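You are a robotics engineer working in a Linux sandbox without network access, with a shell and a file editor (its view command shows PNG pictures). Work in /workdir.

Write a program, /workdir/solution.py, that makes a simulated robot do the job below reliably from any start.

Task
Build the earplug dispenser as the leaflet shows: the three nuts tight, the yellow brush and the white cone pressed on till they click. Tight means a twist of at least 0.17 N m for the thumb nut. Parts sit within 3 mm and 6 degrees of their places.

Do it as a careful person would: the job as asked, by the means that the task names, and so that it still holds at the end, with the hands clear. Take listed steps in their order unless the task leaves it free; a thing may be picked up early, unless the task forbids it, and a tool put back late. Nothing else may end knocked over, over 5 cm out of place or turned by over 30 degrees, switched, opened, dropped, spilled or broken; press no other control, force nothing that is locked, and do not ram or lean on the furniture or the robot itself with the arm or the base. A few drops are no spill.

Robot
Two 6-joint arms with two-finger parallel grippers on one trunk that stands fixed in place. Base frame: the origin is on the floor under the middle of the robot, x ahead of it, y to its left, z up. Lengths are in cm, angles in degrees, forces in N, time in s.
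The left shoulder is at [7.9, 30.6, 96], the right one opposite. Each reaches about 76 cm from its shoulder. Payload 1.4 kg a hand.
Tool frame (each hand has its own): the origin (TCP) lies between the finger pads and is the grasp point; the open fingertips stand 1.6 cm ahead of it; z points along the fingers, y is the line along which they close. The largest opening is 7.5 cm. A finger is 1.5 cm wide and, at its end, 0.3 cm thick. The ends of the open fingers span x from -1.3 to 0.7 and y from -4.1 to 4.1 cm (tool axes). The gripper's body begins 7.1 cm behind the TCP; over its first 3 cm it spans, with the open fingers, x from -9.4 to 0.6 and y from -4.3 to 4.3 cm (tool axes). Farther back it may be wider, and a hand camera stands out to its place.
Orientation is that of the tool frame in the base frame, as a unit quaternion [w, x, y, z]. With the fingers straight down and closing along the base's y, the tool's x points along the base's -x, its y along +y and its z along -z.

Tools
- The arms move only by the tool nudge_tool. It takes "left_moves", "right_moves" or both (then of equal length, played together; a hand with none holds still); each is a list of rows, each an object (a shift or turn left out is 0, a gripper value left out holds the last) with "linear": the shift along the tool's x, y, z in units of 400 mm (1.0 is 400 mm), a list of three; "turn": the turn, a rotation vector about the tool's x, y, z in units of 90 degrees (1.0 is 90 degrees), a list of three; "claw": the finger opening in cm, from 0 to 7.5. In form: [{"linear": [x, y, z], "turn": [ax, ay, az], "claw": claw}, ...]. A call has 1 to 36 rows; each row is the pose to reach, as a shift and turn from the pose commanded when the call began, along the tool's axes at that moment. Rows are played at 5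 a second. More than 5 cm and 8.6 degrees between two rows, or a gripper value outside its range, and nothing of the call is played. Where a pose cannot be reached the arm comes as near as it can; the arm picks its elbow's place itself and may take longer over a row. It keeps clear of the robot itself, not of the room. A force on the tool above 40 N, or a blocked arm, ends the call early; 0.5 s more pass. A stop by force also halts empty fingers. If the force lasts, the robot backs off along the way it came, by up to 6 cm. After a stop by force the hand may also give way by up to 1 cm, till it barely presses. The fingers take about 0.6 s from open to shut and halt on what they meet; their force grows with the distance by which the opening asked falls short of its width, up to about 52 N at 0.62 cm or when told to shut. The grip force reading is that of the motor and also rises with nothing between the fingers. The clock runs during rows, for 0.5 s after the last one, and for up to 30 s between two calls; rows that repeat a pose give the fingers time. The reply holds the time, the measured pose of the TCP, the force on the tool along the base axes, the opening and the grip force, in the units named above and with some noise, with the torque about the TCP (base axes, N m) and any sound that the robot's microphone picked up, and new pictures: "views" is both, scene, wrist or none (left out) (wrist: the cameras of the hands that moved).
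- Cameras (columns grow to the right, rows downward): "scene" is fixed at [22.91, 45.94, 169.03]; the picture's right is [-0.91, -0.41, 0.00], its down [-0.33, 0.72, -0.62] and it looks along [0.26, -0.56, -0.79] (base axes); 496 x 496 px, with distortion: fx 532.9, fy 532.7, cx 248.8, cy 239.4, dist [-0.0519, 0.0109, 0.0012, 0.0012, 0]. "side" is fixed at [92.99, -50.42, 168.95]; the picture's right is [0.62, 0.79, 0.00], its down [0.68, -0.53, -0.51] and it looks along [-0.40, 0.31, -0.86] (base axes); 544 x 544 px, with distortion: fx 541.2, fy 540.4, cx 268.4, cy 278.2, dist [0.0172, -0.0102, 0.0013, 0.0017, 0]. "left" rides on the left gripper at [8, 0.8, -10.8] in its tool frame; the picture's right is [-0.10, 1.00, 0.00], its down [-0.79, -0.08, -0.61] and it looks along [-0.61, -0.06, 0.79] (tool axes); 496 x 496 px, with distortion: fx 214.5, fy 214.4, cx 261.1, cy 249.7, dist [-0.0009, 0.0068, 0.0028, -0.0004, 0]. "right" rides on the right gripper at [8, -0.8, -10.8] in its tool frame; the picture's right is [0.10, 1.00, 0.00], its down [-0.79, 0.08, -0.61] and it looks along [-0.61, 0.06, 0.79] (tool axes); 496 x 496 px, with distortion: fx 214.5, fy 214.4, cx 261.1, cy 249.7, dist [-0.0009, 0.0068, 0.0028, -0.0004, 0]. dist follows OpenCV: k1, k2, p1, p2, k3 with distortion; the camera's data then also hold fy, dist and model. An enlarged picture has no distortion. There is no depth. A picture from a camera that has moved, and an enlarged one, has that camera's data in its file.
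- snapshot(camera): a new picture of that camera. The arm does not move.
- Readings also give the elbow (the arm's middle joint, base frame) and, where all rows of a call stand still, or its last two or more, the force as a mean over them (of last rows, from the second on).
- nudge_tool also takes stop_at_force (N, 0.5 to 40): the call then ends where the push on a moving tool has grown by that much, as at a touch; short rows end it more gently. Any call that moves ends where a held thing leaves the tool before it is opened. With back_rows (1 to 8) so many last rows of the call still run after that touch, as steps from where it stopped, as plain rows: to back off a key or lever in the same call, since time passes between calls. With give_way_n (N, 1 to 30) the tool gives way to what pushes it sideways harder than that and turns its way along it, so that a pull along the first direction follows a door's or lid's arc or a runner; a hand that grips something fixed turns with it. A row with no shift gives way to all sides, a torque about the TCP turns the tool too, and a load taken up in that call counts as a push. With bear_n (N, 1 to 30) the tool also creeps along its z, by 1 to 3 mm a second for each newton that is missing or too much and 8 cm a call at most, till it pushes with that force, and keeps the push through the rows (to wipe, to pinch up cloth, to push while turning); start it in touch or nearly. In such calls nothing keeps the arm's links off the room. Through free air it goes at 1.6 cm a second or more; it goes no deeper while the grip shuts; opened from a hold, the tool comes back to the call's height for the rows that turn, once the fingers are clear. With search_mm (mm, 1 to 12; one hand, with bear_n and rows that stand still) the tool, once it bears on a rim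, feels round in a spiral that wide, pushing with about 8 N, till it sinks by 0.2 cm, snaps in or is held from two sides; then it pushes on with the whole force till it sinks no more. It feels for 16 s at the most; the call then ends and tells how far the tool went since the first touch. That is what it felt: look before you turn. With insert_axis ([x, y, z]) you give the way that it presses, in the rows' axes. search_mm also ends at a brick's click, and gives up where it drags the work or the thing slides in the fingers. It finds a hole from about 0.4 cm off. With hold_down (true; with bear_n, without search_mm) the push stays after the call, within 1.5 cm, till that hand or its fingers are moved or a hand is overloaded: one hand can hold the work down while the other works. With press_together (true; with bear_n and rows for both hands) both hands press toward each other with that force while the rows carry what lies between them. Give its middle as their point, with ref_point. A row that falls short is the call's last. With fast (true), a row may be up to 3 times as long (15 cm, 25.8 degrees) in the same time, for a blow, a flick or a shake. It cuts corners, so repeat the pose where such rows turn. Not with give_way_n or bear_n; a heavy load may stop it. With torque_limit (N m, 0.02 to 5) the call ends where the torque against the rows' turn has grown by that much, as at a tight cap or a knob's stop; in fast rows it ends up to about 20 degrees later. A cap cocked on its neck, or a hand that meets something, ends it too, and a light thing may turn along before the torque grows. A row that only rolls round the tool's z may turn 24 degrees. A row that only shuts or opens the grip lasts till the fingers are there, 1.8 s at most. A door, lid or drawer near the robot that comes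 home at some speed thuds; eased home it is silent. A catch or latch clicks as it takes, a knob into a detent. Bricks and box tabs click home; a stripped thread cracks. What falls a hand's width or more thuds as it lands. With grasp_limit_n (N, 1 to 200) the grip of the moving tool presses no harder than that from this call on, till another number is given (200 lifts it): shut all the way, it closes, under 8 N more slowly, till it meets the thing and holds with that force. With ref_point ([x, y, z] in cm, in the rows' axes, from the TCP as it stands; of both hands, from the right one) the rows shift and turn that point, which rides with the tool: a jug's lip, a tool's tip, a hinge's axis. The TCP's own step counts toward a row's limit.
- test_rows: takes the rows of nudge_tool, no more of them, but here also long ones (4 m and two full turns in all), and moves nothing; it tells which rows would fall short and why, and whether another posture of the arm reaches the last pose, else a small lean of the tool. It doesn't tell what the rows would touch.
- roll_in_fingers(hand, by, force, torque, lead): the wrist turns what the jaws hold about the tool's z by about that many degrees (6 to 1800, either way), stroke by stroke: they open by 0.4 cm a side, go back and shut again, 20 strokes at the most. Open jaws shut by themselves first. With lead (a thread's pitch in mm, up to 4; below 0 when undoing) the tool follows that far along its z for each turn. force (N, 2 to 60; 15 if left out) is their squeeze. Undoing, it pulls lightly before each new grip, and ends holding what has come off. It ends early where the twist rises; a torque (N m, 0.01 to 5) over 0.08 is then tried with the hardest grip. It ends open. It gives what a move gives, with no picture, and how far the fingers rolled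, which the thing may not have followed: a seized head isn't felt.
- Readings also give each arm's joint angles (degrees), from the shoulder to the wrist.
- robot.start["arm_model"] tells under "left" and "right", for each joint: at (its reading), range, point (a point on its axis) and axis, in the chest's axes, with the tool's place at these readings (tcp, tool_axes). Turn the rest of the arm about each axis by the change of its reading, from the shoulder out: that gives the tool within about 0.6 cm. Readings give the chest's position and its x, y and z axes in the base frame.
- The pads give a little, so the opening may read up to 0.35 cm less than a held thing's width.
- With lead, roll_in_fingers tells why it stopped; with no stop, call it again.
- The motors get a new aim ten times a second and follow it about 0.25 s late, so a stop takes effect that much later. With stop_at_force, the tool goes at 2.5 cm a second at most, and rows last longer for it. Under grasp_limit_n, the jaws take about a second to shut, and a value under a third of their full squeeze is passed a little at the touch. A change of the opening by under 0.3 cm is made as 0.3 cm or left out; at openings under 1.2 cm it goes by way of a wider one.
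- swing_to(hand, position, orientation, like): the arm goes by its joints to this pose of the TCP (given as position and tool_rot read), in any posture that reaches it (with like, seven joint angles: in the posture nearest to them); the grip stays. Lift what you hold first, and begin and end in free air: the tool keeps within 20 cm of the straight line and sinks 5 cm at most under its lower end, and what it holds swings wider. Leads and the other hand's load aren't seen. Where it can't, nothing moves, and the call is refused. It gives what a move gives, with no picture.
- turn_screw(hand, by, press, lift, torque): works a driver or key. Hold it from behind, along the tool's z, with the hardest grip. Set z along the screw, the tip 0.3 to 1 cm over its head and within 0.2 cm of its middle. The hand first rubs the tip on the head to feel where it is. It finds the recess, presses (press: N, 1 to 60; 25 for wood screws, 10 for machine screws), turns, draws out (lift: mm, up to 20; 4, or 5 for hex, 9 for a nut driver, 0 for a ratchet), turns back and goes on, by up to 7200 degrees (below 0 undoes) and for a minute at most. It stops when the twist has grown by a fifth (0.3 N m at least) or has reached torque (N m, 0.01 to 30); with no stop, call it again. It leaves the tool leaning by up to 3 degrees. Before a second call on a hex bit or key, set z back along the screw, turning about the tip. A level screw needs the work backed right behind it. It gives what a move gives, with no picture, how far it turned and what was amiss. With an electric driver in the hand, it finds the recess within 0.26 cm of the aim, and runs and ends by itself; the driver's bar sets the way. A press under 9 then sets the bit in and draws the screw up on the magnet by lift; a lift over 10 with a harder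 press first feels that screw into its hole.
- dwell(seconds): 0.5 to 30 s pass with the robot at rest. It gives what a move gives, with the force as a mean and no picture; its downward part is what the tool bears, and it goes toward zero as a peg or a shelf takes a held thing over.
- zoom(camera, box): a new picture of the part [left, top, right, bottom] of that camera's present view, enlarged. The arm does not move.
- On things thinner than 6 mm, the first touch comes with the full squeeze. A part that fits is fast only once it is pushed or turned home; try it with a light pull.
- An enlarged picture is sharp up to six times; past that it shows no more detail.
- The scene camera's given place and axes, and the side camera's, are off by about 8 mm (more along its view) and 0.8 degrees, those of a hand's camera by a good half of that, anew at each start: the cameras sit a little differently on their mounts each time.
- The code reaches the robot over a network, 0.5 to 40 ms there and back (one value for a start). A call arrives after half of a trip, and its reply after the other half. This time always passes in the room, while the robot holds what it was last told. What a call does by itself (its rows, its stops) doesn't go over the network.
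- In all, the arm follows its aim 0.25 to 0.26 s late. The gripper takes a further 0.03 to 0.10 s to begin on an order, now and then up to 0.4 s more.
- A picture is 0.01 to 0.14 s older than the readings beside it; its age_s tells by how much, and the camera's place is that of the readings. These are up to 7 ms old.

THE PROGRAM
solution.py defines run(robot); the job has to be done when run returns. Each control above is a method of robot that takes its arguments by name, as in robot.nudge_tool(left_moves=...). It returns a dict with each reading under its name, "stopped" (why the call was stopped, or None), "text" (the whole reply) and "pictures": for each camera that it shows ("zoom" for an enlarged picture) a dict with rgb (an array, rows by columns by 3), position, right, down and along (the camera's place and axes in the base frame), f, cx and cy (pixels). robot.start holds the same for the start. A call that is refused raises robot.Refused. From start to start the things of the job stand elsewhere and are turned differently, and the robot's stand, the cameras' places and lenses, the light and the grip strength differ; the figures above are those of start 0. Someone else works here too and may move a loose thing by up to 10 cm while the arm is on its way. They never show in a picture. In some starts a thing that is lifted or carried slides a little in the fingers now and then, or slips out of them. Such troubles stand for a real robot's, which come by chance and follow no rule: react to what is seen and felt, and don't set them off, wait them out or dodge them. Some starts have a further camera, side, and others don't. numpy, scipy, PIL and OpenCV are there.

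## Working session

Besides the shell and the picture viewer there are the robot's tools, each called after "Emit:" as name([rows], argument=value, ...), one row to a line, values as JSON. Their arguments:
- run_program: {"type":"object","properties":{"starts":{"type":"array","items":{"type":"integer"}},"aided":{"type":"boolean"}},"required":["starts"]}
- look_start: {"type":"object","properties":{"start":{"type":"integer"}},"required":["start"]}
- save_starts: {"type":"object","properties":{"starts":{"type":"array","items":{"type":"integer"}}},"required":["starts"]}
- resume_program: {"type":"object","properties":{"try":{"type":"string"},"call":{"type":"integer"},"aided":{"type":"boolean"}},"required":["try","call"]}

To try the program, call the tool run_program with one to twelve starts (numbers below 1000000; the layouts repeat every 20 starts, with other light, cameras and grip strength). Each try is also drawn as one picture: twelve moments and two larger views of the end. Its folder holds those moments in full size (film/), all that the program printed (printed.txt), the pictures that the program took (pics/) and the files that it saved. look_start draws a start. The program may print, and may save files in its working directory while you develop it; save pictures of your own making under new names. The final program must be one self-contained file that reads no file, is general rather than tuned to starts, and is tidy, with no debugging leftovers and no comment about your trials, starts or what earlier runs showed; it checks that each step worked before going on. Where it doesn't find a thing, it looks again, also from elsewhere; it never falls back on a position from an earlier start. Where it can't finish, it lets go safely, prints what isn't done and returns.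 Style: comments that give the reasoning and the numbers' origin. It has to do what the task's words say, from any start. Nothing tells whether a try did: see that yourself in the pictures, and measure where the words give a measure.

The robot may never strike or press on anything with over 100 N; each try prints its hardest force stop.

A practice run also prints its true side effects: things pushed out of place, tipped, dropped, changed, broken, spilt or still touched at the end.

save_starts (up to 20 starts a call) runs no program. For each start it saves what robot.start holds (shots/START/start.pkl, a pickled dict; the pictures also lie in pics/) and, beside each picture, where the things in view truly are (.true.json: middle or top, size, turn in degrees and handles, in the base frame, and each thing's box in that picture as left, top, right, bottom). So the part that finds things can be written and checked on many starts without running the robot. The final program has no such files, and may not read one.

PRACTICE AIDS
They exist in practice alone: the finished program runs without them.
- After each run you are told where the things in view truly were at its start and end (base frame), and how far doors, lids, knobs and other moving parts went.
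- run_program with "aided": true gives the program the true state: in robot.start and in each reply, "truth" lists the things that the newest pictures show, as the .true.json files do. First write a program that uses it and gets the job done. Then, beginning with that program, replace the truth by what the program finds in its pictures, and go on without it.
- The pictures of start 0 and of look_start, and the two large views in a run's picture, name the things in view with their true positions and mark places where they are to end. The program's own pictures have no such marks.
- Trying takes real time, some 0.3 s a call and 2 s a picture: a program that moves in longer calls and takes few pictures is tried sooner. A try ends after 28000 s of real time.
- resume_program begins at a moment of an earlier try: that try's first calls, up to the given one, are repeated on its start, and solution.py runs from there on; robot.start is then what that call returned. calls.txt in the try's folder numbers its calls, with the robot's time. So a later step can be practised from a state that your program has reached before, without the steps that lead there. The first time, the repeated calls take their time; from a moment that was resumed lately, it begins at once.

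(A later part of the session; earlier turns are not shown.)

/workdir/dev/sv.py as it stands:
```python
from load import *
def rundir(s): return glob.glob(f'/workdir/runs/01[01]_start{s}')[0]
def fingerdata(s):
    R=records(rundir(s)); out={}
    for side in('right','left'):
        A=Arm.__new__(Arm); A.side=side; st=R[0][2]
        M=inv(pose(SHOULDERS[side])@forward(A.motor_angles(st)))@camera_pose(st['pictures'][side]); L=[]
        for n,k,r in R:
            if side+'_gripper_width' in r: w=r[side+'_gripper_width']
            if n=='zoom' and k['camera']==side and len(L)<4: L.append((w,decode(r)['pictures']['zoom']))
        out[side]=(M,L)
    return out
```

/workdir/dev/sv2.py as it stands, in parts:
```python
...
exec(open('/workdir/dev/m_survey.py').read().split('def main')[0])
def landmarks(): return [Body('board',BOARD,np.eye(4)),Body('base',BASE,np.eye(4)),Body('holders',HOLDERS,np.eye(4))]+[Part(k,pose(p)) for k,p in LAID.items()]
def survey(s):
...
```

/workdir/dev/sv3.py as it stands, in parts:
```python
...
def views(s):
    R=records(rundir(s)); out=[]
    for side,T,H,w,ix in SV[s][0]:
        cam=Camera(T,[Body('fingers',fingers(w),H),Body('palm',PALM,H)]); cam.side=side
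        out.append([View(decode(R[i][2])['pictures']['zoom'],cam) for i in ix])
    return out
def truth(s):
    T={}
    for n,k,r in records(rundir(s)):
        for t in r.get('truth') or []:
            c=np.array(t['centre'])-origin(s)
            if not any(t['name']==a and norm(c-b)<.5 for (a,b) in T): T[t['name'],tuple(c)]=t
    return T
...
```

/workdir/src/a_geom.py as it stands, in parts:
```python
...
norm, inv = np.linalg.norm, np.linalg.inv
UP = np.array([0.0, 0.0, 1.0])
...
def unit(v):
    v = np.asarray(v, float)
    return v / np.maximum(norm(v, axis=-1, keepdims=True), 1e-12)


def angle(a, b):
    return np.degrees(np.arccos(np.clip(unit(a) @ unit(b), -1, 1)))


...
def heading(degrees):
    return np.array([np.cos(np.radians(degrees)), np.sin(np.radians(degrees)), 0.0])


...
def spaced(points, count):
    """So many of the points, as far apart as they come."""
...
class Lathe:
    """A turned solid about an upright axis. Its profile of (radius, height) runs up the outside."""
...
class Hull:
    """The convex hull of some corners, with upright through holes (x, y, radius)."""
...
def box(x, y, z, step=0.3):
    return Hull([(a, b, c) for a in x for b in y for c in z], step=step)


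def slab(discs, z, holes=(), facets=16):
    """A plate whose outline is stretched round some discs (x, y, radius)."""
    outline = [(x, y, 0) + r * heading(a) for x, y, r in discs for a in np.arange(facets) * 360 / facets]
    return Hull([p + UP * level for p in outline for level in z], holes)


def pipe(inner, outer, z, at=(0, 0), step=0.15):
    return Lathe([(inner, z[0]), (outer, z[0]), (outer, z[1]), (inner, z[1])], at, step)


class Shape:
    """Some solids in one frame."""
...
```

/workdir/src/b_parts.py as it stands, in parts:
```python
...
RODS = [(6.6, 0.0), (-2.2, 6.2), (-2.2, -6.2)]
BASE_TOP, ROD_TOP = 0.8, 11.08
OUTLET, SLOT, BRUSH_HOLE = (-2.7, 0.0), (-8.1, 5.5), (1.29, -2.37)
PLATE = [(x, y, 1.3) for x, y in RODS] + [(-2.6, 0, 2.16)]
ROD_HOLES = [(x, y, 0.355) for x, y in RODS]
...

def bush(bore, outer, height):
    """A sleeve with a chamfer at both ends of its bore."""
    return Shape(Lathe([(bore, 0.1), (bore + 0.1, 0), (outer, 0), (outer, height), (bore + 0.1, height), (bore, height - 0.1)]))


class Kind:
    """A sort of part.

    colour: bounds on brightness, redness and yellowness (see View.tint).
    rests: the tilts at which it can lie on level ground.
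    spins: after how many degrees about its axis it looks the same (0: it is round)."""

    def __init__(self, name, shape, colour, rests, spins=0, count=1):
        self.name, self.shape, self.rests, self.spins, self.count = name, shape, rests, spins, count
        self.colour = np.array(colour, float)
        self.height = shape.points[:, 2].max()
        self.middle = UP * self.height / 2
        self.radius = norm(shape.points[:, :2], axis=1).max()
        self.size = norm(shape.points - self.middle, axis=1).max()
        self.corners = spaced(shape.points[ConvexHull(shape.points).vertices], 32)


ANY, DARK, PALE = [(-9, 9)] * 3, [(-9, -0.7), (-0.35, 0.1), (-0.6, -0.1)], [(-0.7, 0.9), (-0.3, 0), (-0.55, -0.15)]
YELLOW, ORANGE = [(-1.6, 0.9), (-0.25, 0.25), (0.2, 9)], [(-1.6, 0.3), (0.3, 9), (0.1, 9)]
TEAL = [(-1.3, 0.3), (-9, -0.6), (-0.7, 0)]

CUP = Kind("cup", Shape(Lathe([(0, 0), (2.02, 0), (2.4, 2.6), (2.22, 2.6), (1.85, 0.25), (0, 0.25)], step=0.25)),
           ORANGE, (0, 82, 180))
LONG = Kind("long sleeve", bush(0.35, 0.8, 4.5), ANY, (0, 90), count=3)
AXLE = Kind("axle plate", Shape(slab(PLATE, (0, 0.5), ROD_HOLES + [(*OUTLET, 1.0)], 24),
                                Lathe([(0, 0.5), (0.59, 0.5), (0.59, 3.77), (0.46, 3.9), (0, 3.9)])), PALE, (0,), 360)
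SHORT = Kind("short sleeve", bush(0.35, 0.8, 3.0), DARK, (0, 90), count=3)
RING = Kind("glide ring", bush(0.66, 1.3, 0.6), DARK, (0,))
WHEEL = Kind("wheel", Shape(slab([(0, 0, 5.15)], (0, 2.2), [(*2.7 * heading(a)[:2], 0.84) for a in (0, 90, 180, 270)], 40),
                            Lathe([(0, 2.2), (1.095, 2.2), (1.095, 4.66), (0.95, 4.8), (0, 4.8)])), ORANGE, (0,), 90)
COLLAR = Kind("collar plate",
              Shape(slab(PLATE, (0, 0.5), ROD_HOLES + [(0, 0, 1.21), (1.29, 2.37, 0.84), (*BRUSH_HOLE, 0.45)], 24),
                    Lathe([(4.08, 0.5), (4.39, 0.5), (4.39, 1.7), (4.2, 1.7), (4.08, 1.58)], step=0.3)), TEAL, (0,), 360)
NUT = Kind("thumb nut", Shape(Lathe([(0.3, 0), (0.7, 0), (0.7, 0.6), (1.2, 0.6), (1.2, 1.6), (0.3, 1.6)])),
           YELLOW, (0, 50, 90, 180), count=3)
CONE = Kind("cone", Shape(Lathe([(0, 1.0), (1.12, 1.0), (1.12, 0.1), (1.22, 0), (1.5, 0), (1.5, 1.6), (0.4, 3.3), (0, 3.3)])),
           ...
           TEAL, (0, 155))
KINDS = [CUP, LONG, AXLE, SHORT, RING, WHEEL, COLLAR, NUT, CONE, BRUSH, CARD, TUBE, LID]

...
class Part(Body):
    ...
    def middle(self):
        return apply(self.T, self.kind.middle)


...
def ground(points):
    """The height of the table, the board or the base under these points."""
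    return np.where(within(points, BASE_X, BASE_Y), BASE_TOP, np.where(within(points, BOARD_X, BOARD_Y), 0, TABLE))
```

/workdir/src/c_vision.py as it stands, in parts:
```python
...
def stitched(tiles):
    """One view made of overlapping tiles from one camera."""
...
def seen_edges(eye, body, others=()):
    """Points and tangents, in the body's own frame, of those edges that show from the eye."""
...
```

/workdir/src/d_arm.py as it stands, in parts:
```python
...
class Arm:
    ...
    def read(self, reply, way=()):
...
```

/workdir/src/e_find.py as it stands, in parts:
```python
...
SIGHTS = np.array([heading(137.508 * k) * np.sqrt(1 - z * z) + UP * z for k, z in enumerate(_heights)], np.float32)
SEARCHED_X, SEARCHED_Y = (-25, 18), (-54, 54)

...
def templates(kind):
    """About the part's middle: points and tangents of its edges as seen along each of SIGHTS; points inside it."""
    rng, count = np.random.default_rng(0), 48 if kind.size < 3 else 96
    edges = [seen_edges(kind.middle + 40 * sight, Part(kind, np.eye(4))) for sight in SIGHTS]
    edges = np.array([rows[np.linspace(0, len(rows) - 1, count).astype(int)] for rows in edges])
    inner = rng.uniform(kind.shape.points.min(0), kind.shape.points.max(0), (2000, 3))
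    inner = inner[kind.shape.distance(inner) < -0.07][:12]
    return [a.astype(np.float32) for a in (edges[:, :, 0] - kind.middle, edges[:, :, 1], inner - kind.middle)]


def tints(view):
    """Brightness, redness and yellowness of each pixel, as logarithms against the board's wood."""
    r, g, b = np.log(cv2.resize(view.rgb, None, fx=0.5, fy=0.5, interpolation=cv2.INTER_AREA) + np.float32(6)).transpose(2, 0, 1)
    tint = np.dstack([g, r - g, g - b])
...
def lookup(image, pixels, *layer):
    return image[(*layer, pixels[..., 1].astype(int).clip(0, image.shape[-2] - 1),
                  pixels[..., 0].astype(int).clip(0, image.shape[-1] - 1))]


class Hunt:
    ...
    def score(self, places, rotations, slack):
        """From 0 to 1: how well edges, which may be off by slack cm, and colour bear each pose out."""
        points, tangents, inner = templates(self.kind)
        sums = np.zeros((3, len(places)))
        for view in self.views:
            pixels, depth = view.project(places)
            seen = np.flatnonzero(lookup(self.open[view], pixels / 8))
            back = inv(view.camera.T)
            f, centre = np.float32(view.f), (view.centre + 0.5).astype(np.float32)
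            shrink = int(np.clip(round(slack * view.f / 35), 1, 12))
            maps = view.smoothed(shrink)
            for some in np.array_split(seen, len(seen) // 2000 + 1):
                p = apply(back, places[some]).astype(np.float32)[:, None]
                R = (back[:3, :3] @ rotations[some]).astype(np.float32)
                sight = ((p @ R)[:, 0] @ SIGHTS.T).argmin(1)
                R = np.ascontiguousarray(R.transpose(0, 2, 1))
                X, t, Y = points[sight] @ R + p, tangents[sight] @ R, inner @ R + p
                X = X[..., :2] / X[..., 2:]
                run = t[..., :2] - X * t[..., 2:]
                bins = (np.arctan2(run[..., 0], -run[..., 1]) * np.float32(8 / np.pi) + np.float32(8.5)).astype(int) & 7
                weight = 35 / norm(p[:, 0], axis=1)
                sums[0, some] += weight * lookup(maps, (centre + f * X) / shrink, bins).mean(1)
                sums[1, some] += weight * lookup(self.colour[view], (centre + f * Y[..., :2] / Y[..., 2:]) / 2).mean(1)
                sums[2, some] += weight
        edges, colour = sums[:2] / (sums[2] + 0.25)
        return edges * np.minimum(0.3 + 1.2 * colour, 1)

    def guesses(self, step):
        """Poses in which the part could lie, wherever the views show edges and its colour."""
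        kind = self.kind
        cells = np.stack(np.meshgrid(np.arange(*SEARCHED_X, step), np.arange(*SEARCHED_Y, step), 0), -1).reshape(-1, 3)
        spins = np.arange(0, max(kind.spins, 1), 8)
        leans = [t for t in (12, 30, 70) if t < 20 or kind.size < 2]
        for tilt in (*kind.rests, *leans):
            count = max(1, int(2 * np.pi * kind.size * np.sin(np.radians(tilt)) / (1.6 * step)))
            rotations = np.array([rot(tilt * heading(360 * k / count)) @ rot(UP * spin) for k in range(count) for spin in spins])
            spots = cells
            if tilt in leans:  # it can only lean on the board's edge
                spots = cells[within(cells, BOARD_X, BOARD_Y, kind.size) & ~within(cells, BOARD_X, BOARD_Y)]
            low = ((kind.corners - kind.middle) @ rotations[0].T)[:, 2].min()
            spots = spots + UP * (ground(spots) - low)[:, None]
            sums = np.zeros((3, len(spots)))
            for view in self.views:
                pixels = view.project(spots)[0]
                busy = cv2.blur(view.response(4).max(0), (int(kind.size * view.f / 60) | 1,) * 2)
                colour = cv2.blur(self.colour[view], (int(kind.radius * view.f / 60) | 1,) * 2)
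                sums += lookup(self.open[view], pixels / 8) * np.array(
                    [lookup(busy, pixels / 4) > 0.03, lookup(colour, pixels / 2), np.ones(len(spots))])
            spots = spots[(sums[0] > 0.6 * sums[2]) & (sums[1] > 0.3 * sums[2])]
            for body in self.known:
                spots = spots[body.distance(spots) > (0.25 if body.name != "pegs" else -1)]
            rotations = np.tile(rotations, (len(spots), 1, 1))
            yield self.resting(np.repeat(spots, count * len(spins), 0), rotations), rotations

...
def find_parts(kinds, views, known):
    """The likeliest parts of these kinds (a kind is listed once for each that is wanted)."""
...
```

View /tmp/a.png

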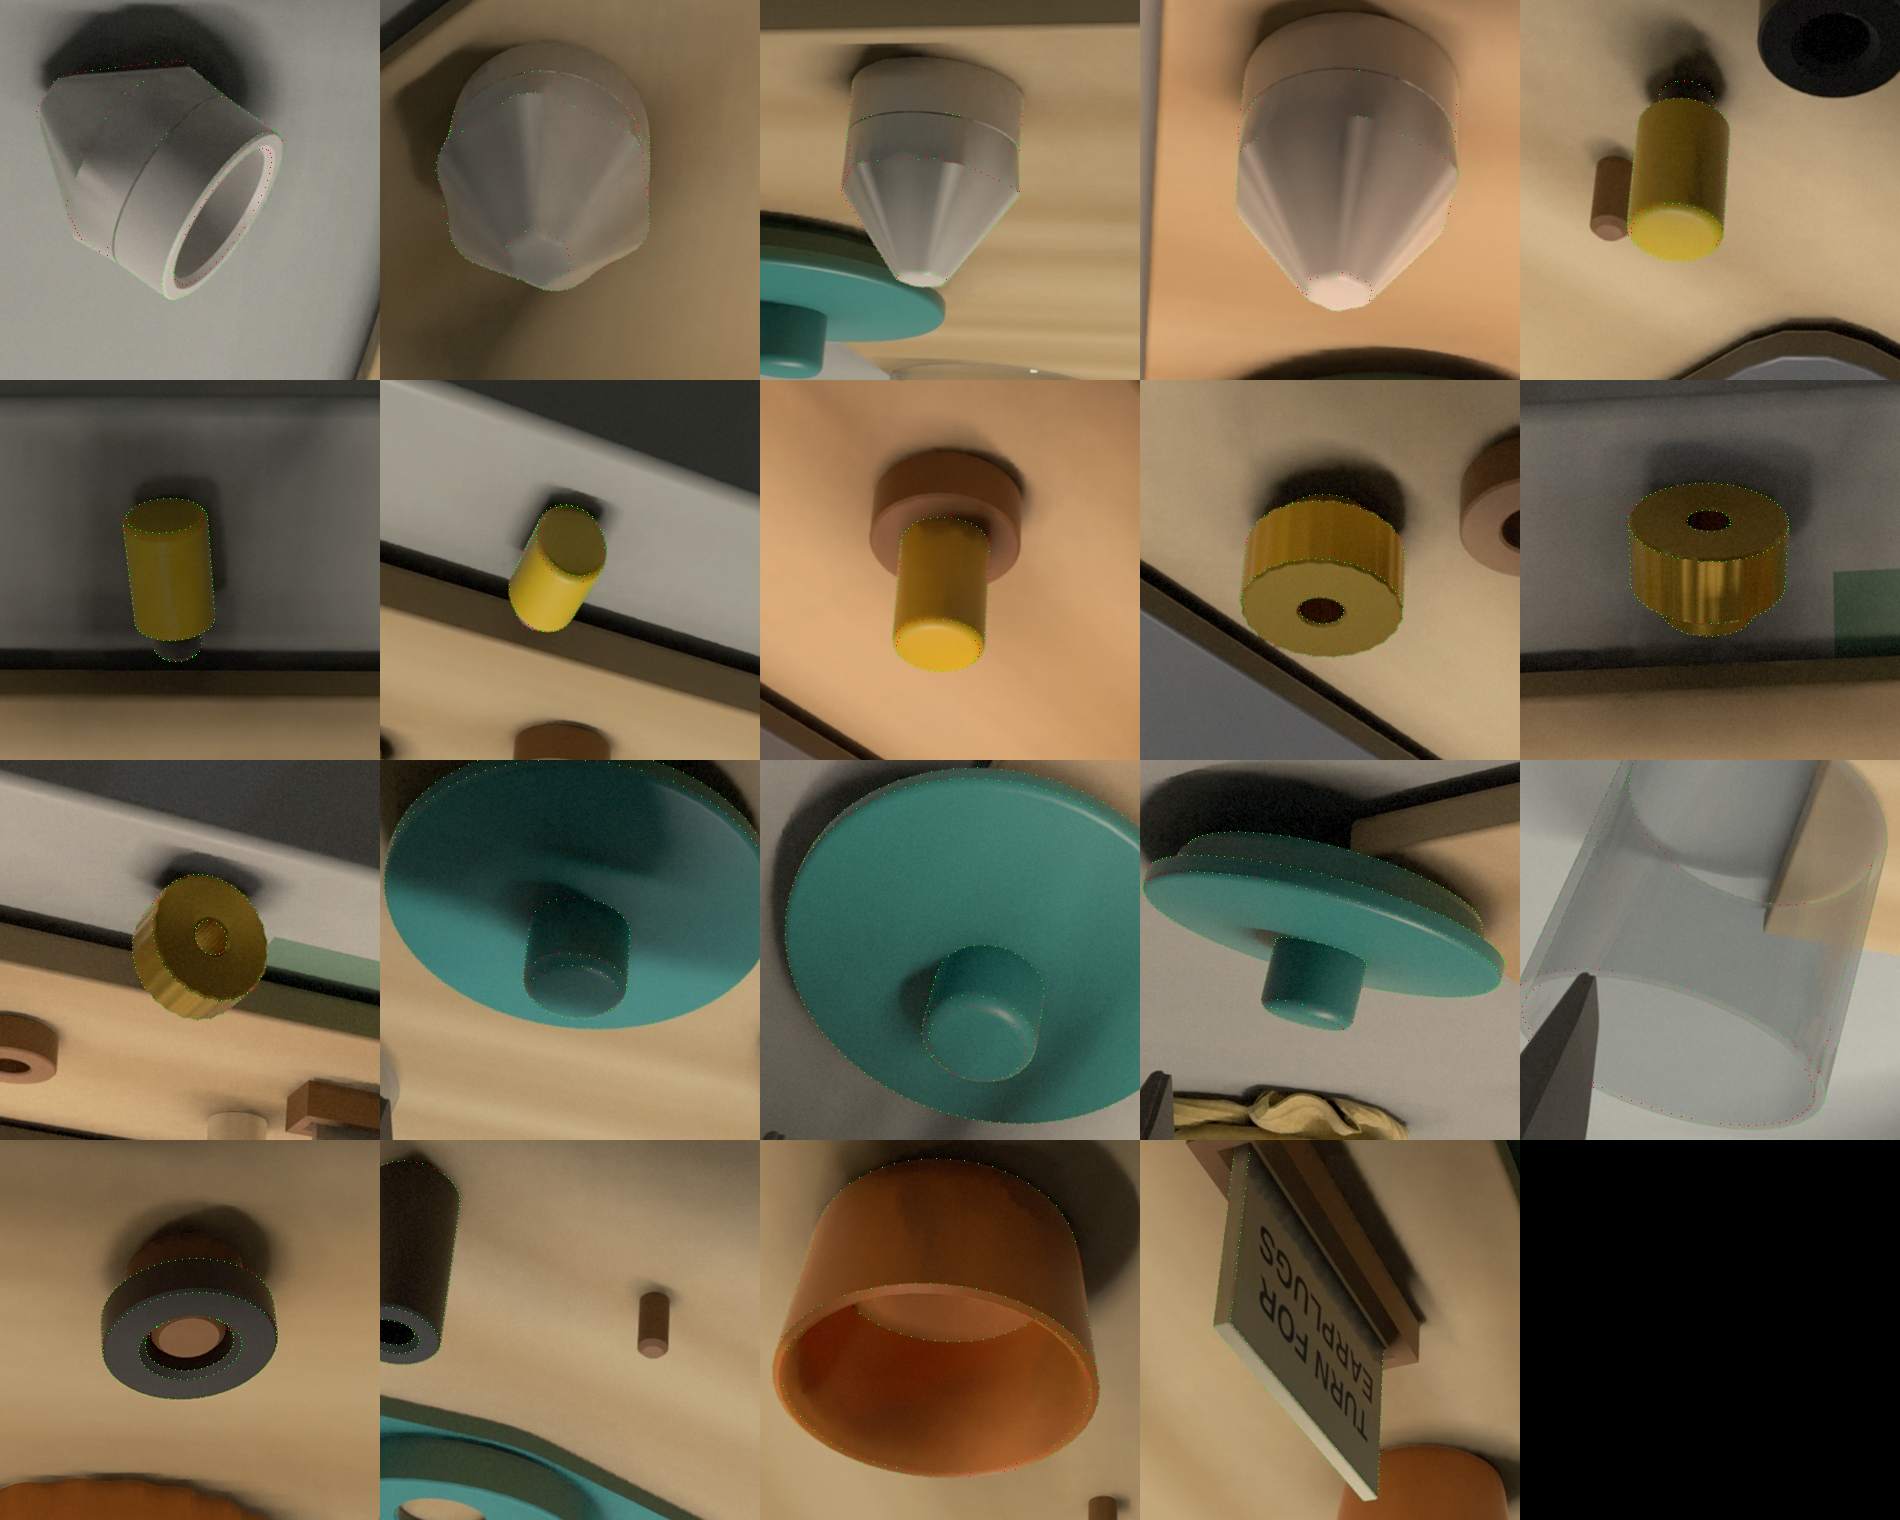

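```bash
cd /workdir && python - <<'E'
s=open('src/b_parts.py').read()
i=s.index('def bush('); j=s.index('KINDS = [')
s=s[:i]+'''def bush(bore, outer, height):
    """A sleeve with a chamfer at both ends of its bore."""
    return Shape(Lathe([(bore, 0.1), (bore + 0.1, 0), (outer, 0), (outer, height), (bore + 0.1, height), (bore, height - 0.1)],
                       step=0.1))


class Kind:
    """A sort of part.

    colour: bounds on brightness, redness and yellowness (see tints).
    rests: the tilts at which it can lie on level ground.
    grip: the width between the jaws, how far their middle is from the axis, and the heights to take it at.
    places: where it belongs in the dispenser.
    entry: how high above that place it meets what guides it.
    fall: how far it may be left to slide down that guide.
    spins: after how many degrees about its axis it looks the same (0: it is round).
    keyed: whether that turn matters in the dispenser.
    flips: whether it is the same upside down.
    weight, squeeze: in N."""

    def __init__(self, name, shape, colour, rests, grip, places, entry, fall=0.0,
                 spins=0, keyed=False, flips=False, weight=0.1, squeeze=200):
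        self.name, self.shape, self.colour, self.rests = name, shape, np.array(colour, float), rests
        self.width, self.offset, self.heights = grip
        self.places, self.entry, self.fall = places, entry, fall
        self.spins, self.keyed, self.flips, self.weight, self.squeeze = spins, keyed, flips, weight, squeeze
        self.height = shape.points[:, 2].max()
        self.middle = UP * self.height / 2
        self.radius = norm(shape.points[:, :2], axis=1).max()
        self.size = norm(shape.points - self.middle, axis=1).max()
        self.corners = spaced(shape.points[ConvexHull(shape.points).vertices], 32)


def on_rods(height):
    return [(x, y, height) for x, y in RODS]


ANY, DARK, PALE = [(-9, 9)] * 3, [(-9, -0.7), (-0.35, 0.1), (-0.6, -0.1)], [(-0.7, 0.9), (-0.3, 0), (-0.55, -0.15)]
YELLOW, ORANGE = [(-1.6, 0.9), (-0.25, 0.25), (0.2, 9)], [(-1.6, 0.3), (0.3, 9), (0.1, 9)]
TEAL = [(-1.3, 0.3), (-9, -0.6), (-0.7, 0)]

CUP = Kind("cup", Shape(Lathe([(0, 0), (2.01, 0), (2.4, 2.58), (2.25, 2.58), (1.89, 0.23), (0, 0.23)], step=0.2)),
           ORANGE, (0, 82, 180), (4.8, 0, [2.2]), [(*OUTLET, BASE_TOP)], 0.3, squeeze=15)
LONG = Kind("long sleeve", bush(0.355, 0.8, 4.5), ANY, (0, 90), (1.6, 0, [3.6, 2.9, 2.25]),
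            on_rods(BASE_TOP), ROD_TOP - BASE_TOP, fall=2.5, flips=True, weight=0.2)
AXLE = Kind("axle plate", Shape(slab(PLATE, (0, 0.5), ROD_HOLES + [(*OUTLET, 1.0)], 24),
                                Lathe([(0, 0.5), (0.59, 0.5), (0.59, 3.77), (0.46, 3.9), (0, 3.9)])),
            PALE, (0,), (1.2, 0, [2.9]), [(0, 0, 5.3)], ROD_TOP - 5.3, fall=0.5, spins=360, keyed=True, weight=0.7)
SHORT = Kind("short sleeve", bush(0.355, 0.8, 3.0), DARK, (0, 90), (1.6, 0, [2.2, 1.5]),
             on_rods(5.8), ROD_TOP - 5.8, fall=1.5, flips=True)
RING = Kind("glide ring", bush(0.66, 1.3, 0.6), DARK, (0,), (2.6, 0, [0.45, 0.3]), [(0, 0, 5.8)], 3.4, fall=1.5, flips=True)
WHEEL = Kind("wheel", Shape(slab([(0, 0, 5.15)], (0, 2.2), [(*2.7 * heading(a)[:2], 0.84) for a in (0, 90, 180, 270)], 40),
                            Lathe([(0, 2.2), (1.095, 2.2), (1.095, 4.66), (0.95, 4.8), (0, 4.8)])),
             ORANGE, (0,), (2.2, 0, [3.8]), [(0, 0, 6.4)], 2.8, fall=0.5, spins=90, keyed=True, weight=1.0)
COLLAR = Kind("collar plate",
              Shape(slab(PLATE, (0, 0.5), ROD_HOLES + [(0, 0, 1.21), (1.29, 2.37, 0.84), (*BRUSH_HOLE, 0.45)], 24),
                    Lathe([(4.08, 0.5), (4.39, 0.5), (4.39, 1.7), (4.2, 1.7), (4.08, 1.58)], step=0.3)),
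              TEAL, (0,), (0.42, 4.18, [1.6, 1.25]), [(0, 0, 8.8)], 2.3, fall=0.5, spins=360, keyed=True, weight=0.7)
NUT = Kind("thumb nut", Shape(Lathe([(0.325, 0), (0.74, 0), (0.74, 0.56), (1.2, 0.56), (1.2, 1.58), (0.325, 1.58)], step=0.1)),
           YELLOW, (0, 50, 90, 180), (2.4, 0, [1.3, 1.1]), on_rods(9.3), ROD_TOP - 9.3, weight=0.3)
RIBS = [r * heading(a + d) + UP * z for a in range(0, 360, 60) for d in (-6.3, 6.3)
        for r, z in ((1.5, 0.98), (1.59, 1.8), (0.45, 3.38))]
CONE = Kind("cone", Shape(Lathe([(0, 1.0), (1.12, 1.0), (1.12, 0.1), (1.22, 0), (1.5, 0), (1.5, 0.98), (1.15, 1.8), (0, 1.8)],
                                step=0.1), Hull(RIBS, step=0.15)),
            PALE, (0, 90, 122), (3.1, 0, [1.1, 0.8]), [(0, 0, 10.2)], 1.0, spins=60)
BRUSH = Kind("brush", Shape(Lathe([(0, 0), (0.31, 0), (0.39, 0.08), (0.39, 0.6), (0.65, 0.6), (0.65, 2.33), (0.58, 2.4), (0, 2.4)],
                                  step=0.1)),
             YELLOW, (0, 90, 180), (1.3, 0, [1.8, 1.4]), [(*BRUSH_HOLE, 8.7)], 0.6)
CARD = Kind("card", Shape(box((-0.15, 0.15), (-2.8, 2.8), (0, 4.2), 0.15)), ANY, (0, 90), (0.3, 0, [3.3]),
            [(*SLOT, BASE_TOP)], 1.0, fall=0.3, spins=180, keyed=True)
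TUBE = Kind("tube", Shape(pipe(3.73, 4.0, (0, 8), step=0.25), clear=True), ANY, (0, 90), (0.5, 3.75, [7.4]),
            [(0, 0, 9.3)], 1.2, flips=True, weight=0.6)
LID = Kind("lid", Shape(Lathe([(0, 0), (3.48, 0), (3.65, 0.8), (4.2, 0.8), (4.2, 1.13), (4, 1.25), (1.1, 1.41), (1.1, 2.83),
                               (0.94, 3), (0, 3)], step=0.2)),
           TEAL, (0, 150), (2.2, 0, [2.5, 2.2]), [(0, 0, 16.5)], 0.8, weight=0.4)
'''+s[j:]
s=s.replace("rests: the tilts","rests: the tilts")
open('src/b_parts.py','w').write(s)

s=open('src/e_find.py').read()
s=s.replace('''    """About the part's middle: points and tangents of its edges as seen along each of SIGHTS; points inside it."""
    rng, count = np.random.default_rng(0), 48 if kind.size < 3 else 96
    edges = [seen_edges(kind.middle + 40 * sight, Part(kind, np.eye(4))) for sight in SIGHTS]
    edges = np.array([rows[np.linspace(0, len(rows) - 1, count).astype(int)] for rows in edges])
''','''    """About the part's middle: points and tangents of its edges as seen along each of SIGHTS; points inside it.

    Half of the points run the way most edges do and half across, so that a pair of lines can't pass for a part."""
    rng, count, edges = np.random.default_rng(0), 24 if kind.size < 3 else 48, []
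    for sight in SIGHTS:
        rows = seen_edges(kind.middle + 40 * sight, Part(kind, np.eye(4)))
        runs = unit(np.cross(rows[:, 1], sight))
        along = np.abs(runs @ np.linalg.eigh(runs.T @ runs)[1][:, -1]) > 0.75
        edges.append(np.concatenate([half[np.linspace(0, len(half) - 1, count).astype(int)]
                                     for half in (rows[along], rows[~along])]))
    edges = np.array(edges)
''')
s=s.replace("SEARCHED_X, SEARCHED_Y = (-25, 18), (-54, 54)","SEARCHED_X, SEARCHED_Y = (-24.5, 17), (-54, 54)")
s=s.replace('''        sums = np.zeros((3, len(places)))
        for view in self.views:
            pixels, depth''','''        sums = np.zeros((4, len(places)))
        for view in self.views:
            pixels, depth''')
s=s.replace("round(slack * view.f / 35), 1, 12","round(slack * view.f / 35), 2, 12")
s=s.replace('''                sums[0, some] += weight * lookup(maps, (centre + f * X) / shrink, bins).mean(1)
                sums[1, some] += weight * lookup(self.colour[view], (centre + f * Y[..., :2] / Y[..., 2:]) / 2).mean(1)
                sums[2, some] += weight
        edges, colour = sums[:2] / (sums[2] + 0.25)
        return edges * np.minimum(0.3 + 1.2 * colour, 1)''','''                found = lookup(maps, (centre + f * X) / shrink, bins)
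                sums[:2, some] += weight * found.reshape(-1, 2, points.shape[1] // 2).mean(2).T
                sums[2, some] += weight * lookup(self.colour[view], (centre + f * Y[..., :2] / Y[..., 2:]) / 2).mean(1)
                sums[3, some] += weight
        along, across, colour = sums[:3] / (sums[3] + 0.25)
        return 2 * along * across / (along + across + 1e-9) * np.minimum(0.3 + 1.2 * colour, 1)''')
s=s.replace("spins = np.arange(0, max(kind.spins, 1), 8)","spins = np.arange(0, kind.spins if kind.keyed else 1, 8)")
open('src/e_find.py','w').write(s)
E
cd dev && sed -i "s/Body('holders',HOLDERS,np.eye(4))\]/Body('holders',HOLDERS,np.eye(4)),Body('pegs',PEGS,np.eye(4))]/" sv2.py && cat > t_hunt.py <<'E'
from sv3 import *
import resource
NAME={'hopper tube':'tube','hopper lid':'lid'}
def one(s):
    V=[stitched(v[1:]) for v in views(s)]; B=landmarks(); t=time.time(); K=[LONG,SHORT,NUT,CONE,BRUSH,TUBE,LID]
    F=find_parts([k for k in K for i in k.places],V,B); T=truth(s); o=f'{s} {time.time()-t:.0f}s {resource.getrusage(0).ru_maxrss//1000}M'
    for k in K:
        o+=' |'+k.name[:2]+k.name[-1]; n=len(k.places)
        for i,(sc,p) in enumerate([x for x in F if x[1].kind is k][:n+1]):
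            e=[norm(p.middle-c) for (m,c) in T if NAME.get(m,m)==k.name]; tl=angle(p.T[:3,2],UP)
            o+=(' (%.0f)'%(100*sc) if i==n else ' %.0f'%(100*sc)+('' if e and min(e)<.35 else '@%.0f,%.0f,t%.0f'%(*p.middle[:2],tl)))
    print(o,flush=True); pickle.dump([(sc,p.name,p.T) for sc,p in F],open(f'/tmp/hunt{s}.pkl','wb'))
if __name__=='__main__': one(int(sys.argv[1]))
E
seq 0 19 | timeout 570 xargs -P2 -n1 python t_hunt.py
```

```text
1 45s 1909M |loe 48 44@-22,-7,t103 40 (39) |she 54 50 49 (33) |tht 51@-16,-23,t3 48 36 |coe 27@-18,-29,t141 (26) |brh |tue 34 (30) |lid 47 (40)
0 46s 1956M |loe 47@-22,23,t73 45 43@-22,25,t103 (35) |she 60 56 50 (33) |tht 51@-16,-24,t5 48 45 |coe 49@-14,-43,t125 (20) |brh 45@-13,-14,t3 |tue 31 (29) |lid 49 (40)
2 44s 1948M |loe 51@-22,-6,t101 45 42 (41) |she 56 55 32@-9,6,t90 (21) |tht 52@-16,-23,t5 51 37 (23) |coe 31@-8,-31,t5 (26) |brh 48@-17,-17,t2 |tue 39 (28) |lid 46 (40)
3 44s 1918M |loe 45 40@14,1,t91 38 (35) |she 59 51 49 (31) |tht 50@-16,-24,t3 50 33@-22,-3,t19 |coe 31@13,-26,t4 (23) |brh 46@-13,-17,t2 (6) |tue 32 (26) |lid 42 (39)
5 45s 1948M |loe 43 40 38@-22,-37,t99 (32) |she 53 52 43 (30) |tht 50@-16,-24,t5 47 44 |coe 30@-9,-28,t11 (26) |brh 44@-13,-2,t8 |tue 34 (27) |lid 45 (40)
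4 46s 1965M |loe 45 45 36 (34) |she 56 55 51 (34) |tht 52@-16,-23,t2 52 46 (16) |coe 34@-9,-41,t2 (29) |brh 42@-20,-17,t8 |tue 32 (27) |lid 50 (40)
6 39s 1888M |loe 46@-17,41,t15 43@-22,-18,t87 42 (38) |she 53 50 28@-7,33,t94 (23) |tht 49 49@-16,-23,t6 40 |coe 45@-22,-41,t123 (27) |brh 41@-14,-3,t6 |tue 33@6,-37,t1 (27) |lid 50@-6,-33,t1 (41)
7 46s 1929M |loe 45 36@-8,7,t97 36 (34) |she 58 57 54 (33) |tht 51@-16,-24,t2 43 |coe 28@-17,-40,t1 (25) |brh 38@14,-11,t3 (36) |tue 35 (29) |lid 49 (40)
8 43s 1896M |loe 42 37@-9,7,t94 25@10,13,t25 (25) |she 54 53 49 (32) |tht 50@-16,-24,t4 48 47 (32) |coe 34@-17,-35,t2 (26) |brh 12@10,31,t84 (11) |tue 37 (29) |lid 50 (41)
9 40s 1884M |loe 45 42@-13,39,t22 40 (34) |she 57 55 47 (27) |tht 50 50 49@-16,-23,t3 |coe 30@-13,-41,t9 (25) |brh 42@-18,-12,t3 |tue 42@14,-32,t8 (28) |lid 49 (40)
10 47s 1926M |loe 37 35@-6,40,t93 34@14,1,t93 (33) |she 55 55 54 (18) |tht 51@-15,-24,t3 50 46 |coe 29@-11,-40,t9 (29) |brh 39@-15,-3,t9 |tue 36@15,18,t89 (32) |lid 50 (36)
11 46s 1968M |loe 46 45 38 (35) |she 57 52 47 (34) |tht 51 51@-16,-23,t3 46 |coe 27@1,-40,t7 (25) |brh 39@-23,-20,t93 |tue 29@15,-34,t9 (27) |lid 46 (39)
12 50s 1936M |loe 42 37 36@-9,5,t87 (34) |she 60 59 57 (33) |tht 47 46@-16,-23,t5 42 |coe 50@-18,-43,t124 (23) |brh 38@13,-16,t2 |tue 34 (28) |lid 44 (41)
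13 47s 1906M |loe 43 43 38@11,2,t91 (36) |she 54 53 51 (28) |tht 50@-18,-24,t5 44 41 (28) |coe 28@12,-11,t120 (25) |brh 45@-18,-20,t4 |tue 27 (23) |lid 48 (39)
15 48s 1934M |loe 45 44 37 (33) |she 51 49 44 (33) |tht 50 50@-16,-23,t2 50 |coe 36@-14,-35,t2 (24) |brh 39@-23,-17,t91 (13) |tue 39 (29) |lid 46 (39)
14 49s 1945M |loe 42 40 37@-18,40,t85 (34) |she 57 54 50 (32) |tht 51 50@-16,-23,t4 |coe 32@-13,-28,t1 (25) |brh 44@-12,-2,t9 (34) |tue 35 (27) |lid 45 (39)
16 49s 1905M |loe 40@9,2,t94 34 32@-9,7,t85 (32) |she 54 51 49 (28) |tht 48@-16,-23,t2 45 41 |coe 33@-14,-28,t8 (24) |brh 44@-15,-20,t1 |tue 29 (29) |lid 49 (37)
17 50s 1929M |loe 45 44 42@-22,-16,t105 (39) |she 54 49 47 (29) |tht 51 50@-16,-24,t4 32@-21,-0,t10 |coe 28@-9,-29,t13 (24) |brh 45@-20,-19,t10 |tue 33 (28) |lid 46 (40)
18 41s 1894M |loe 41 38 33@15,-6,t89 (33) |she 50 49 39@13,-8,t5 (38) |tht 50 50@-16,-24,t3 44 |coe 30@-7,33,t7 (30) |brh 43@-14,-20,t3 (25) |tue 36 (28) |lid 51 (40)
19 46s 1921M |loe 44 35@-9,7,t93 17@11,14,t6 |she 52 49 48 (22) |tht 50@-16,-24,t4 50 40 (25) |coe 31@-11,-40,t4 (28) |brh 46@-18,-10,t2 |tue 28 (28) |lid 49 (40)
```

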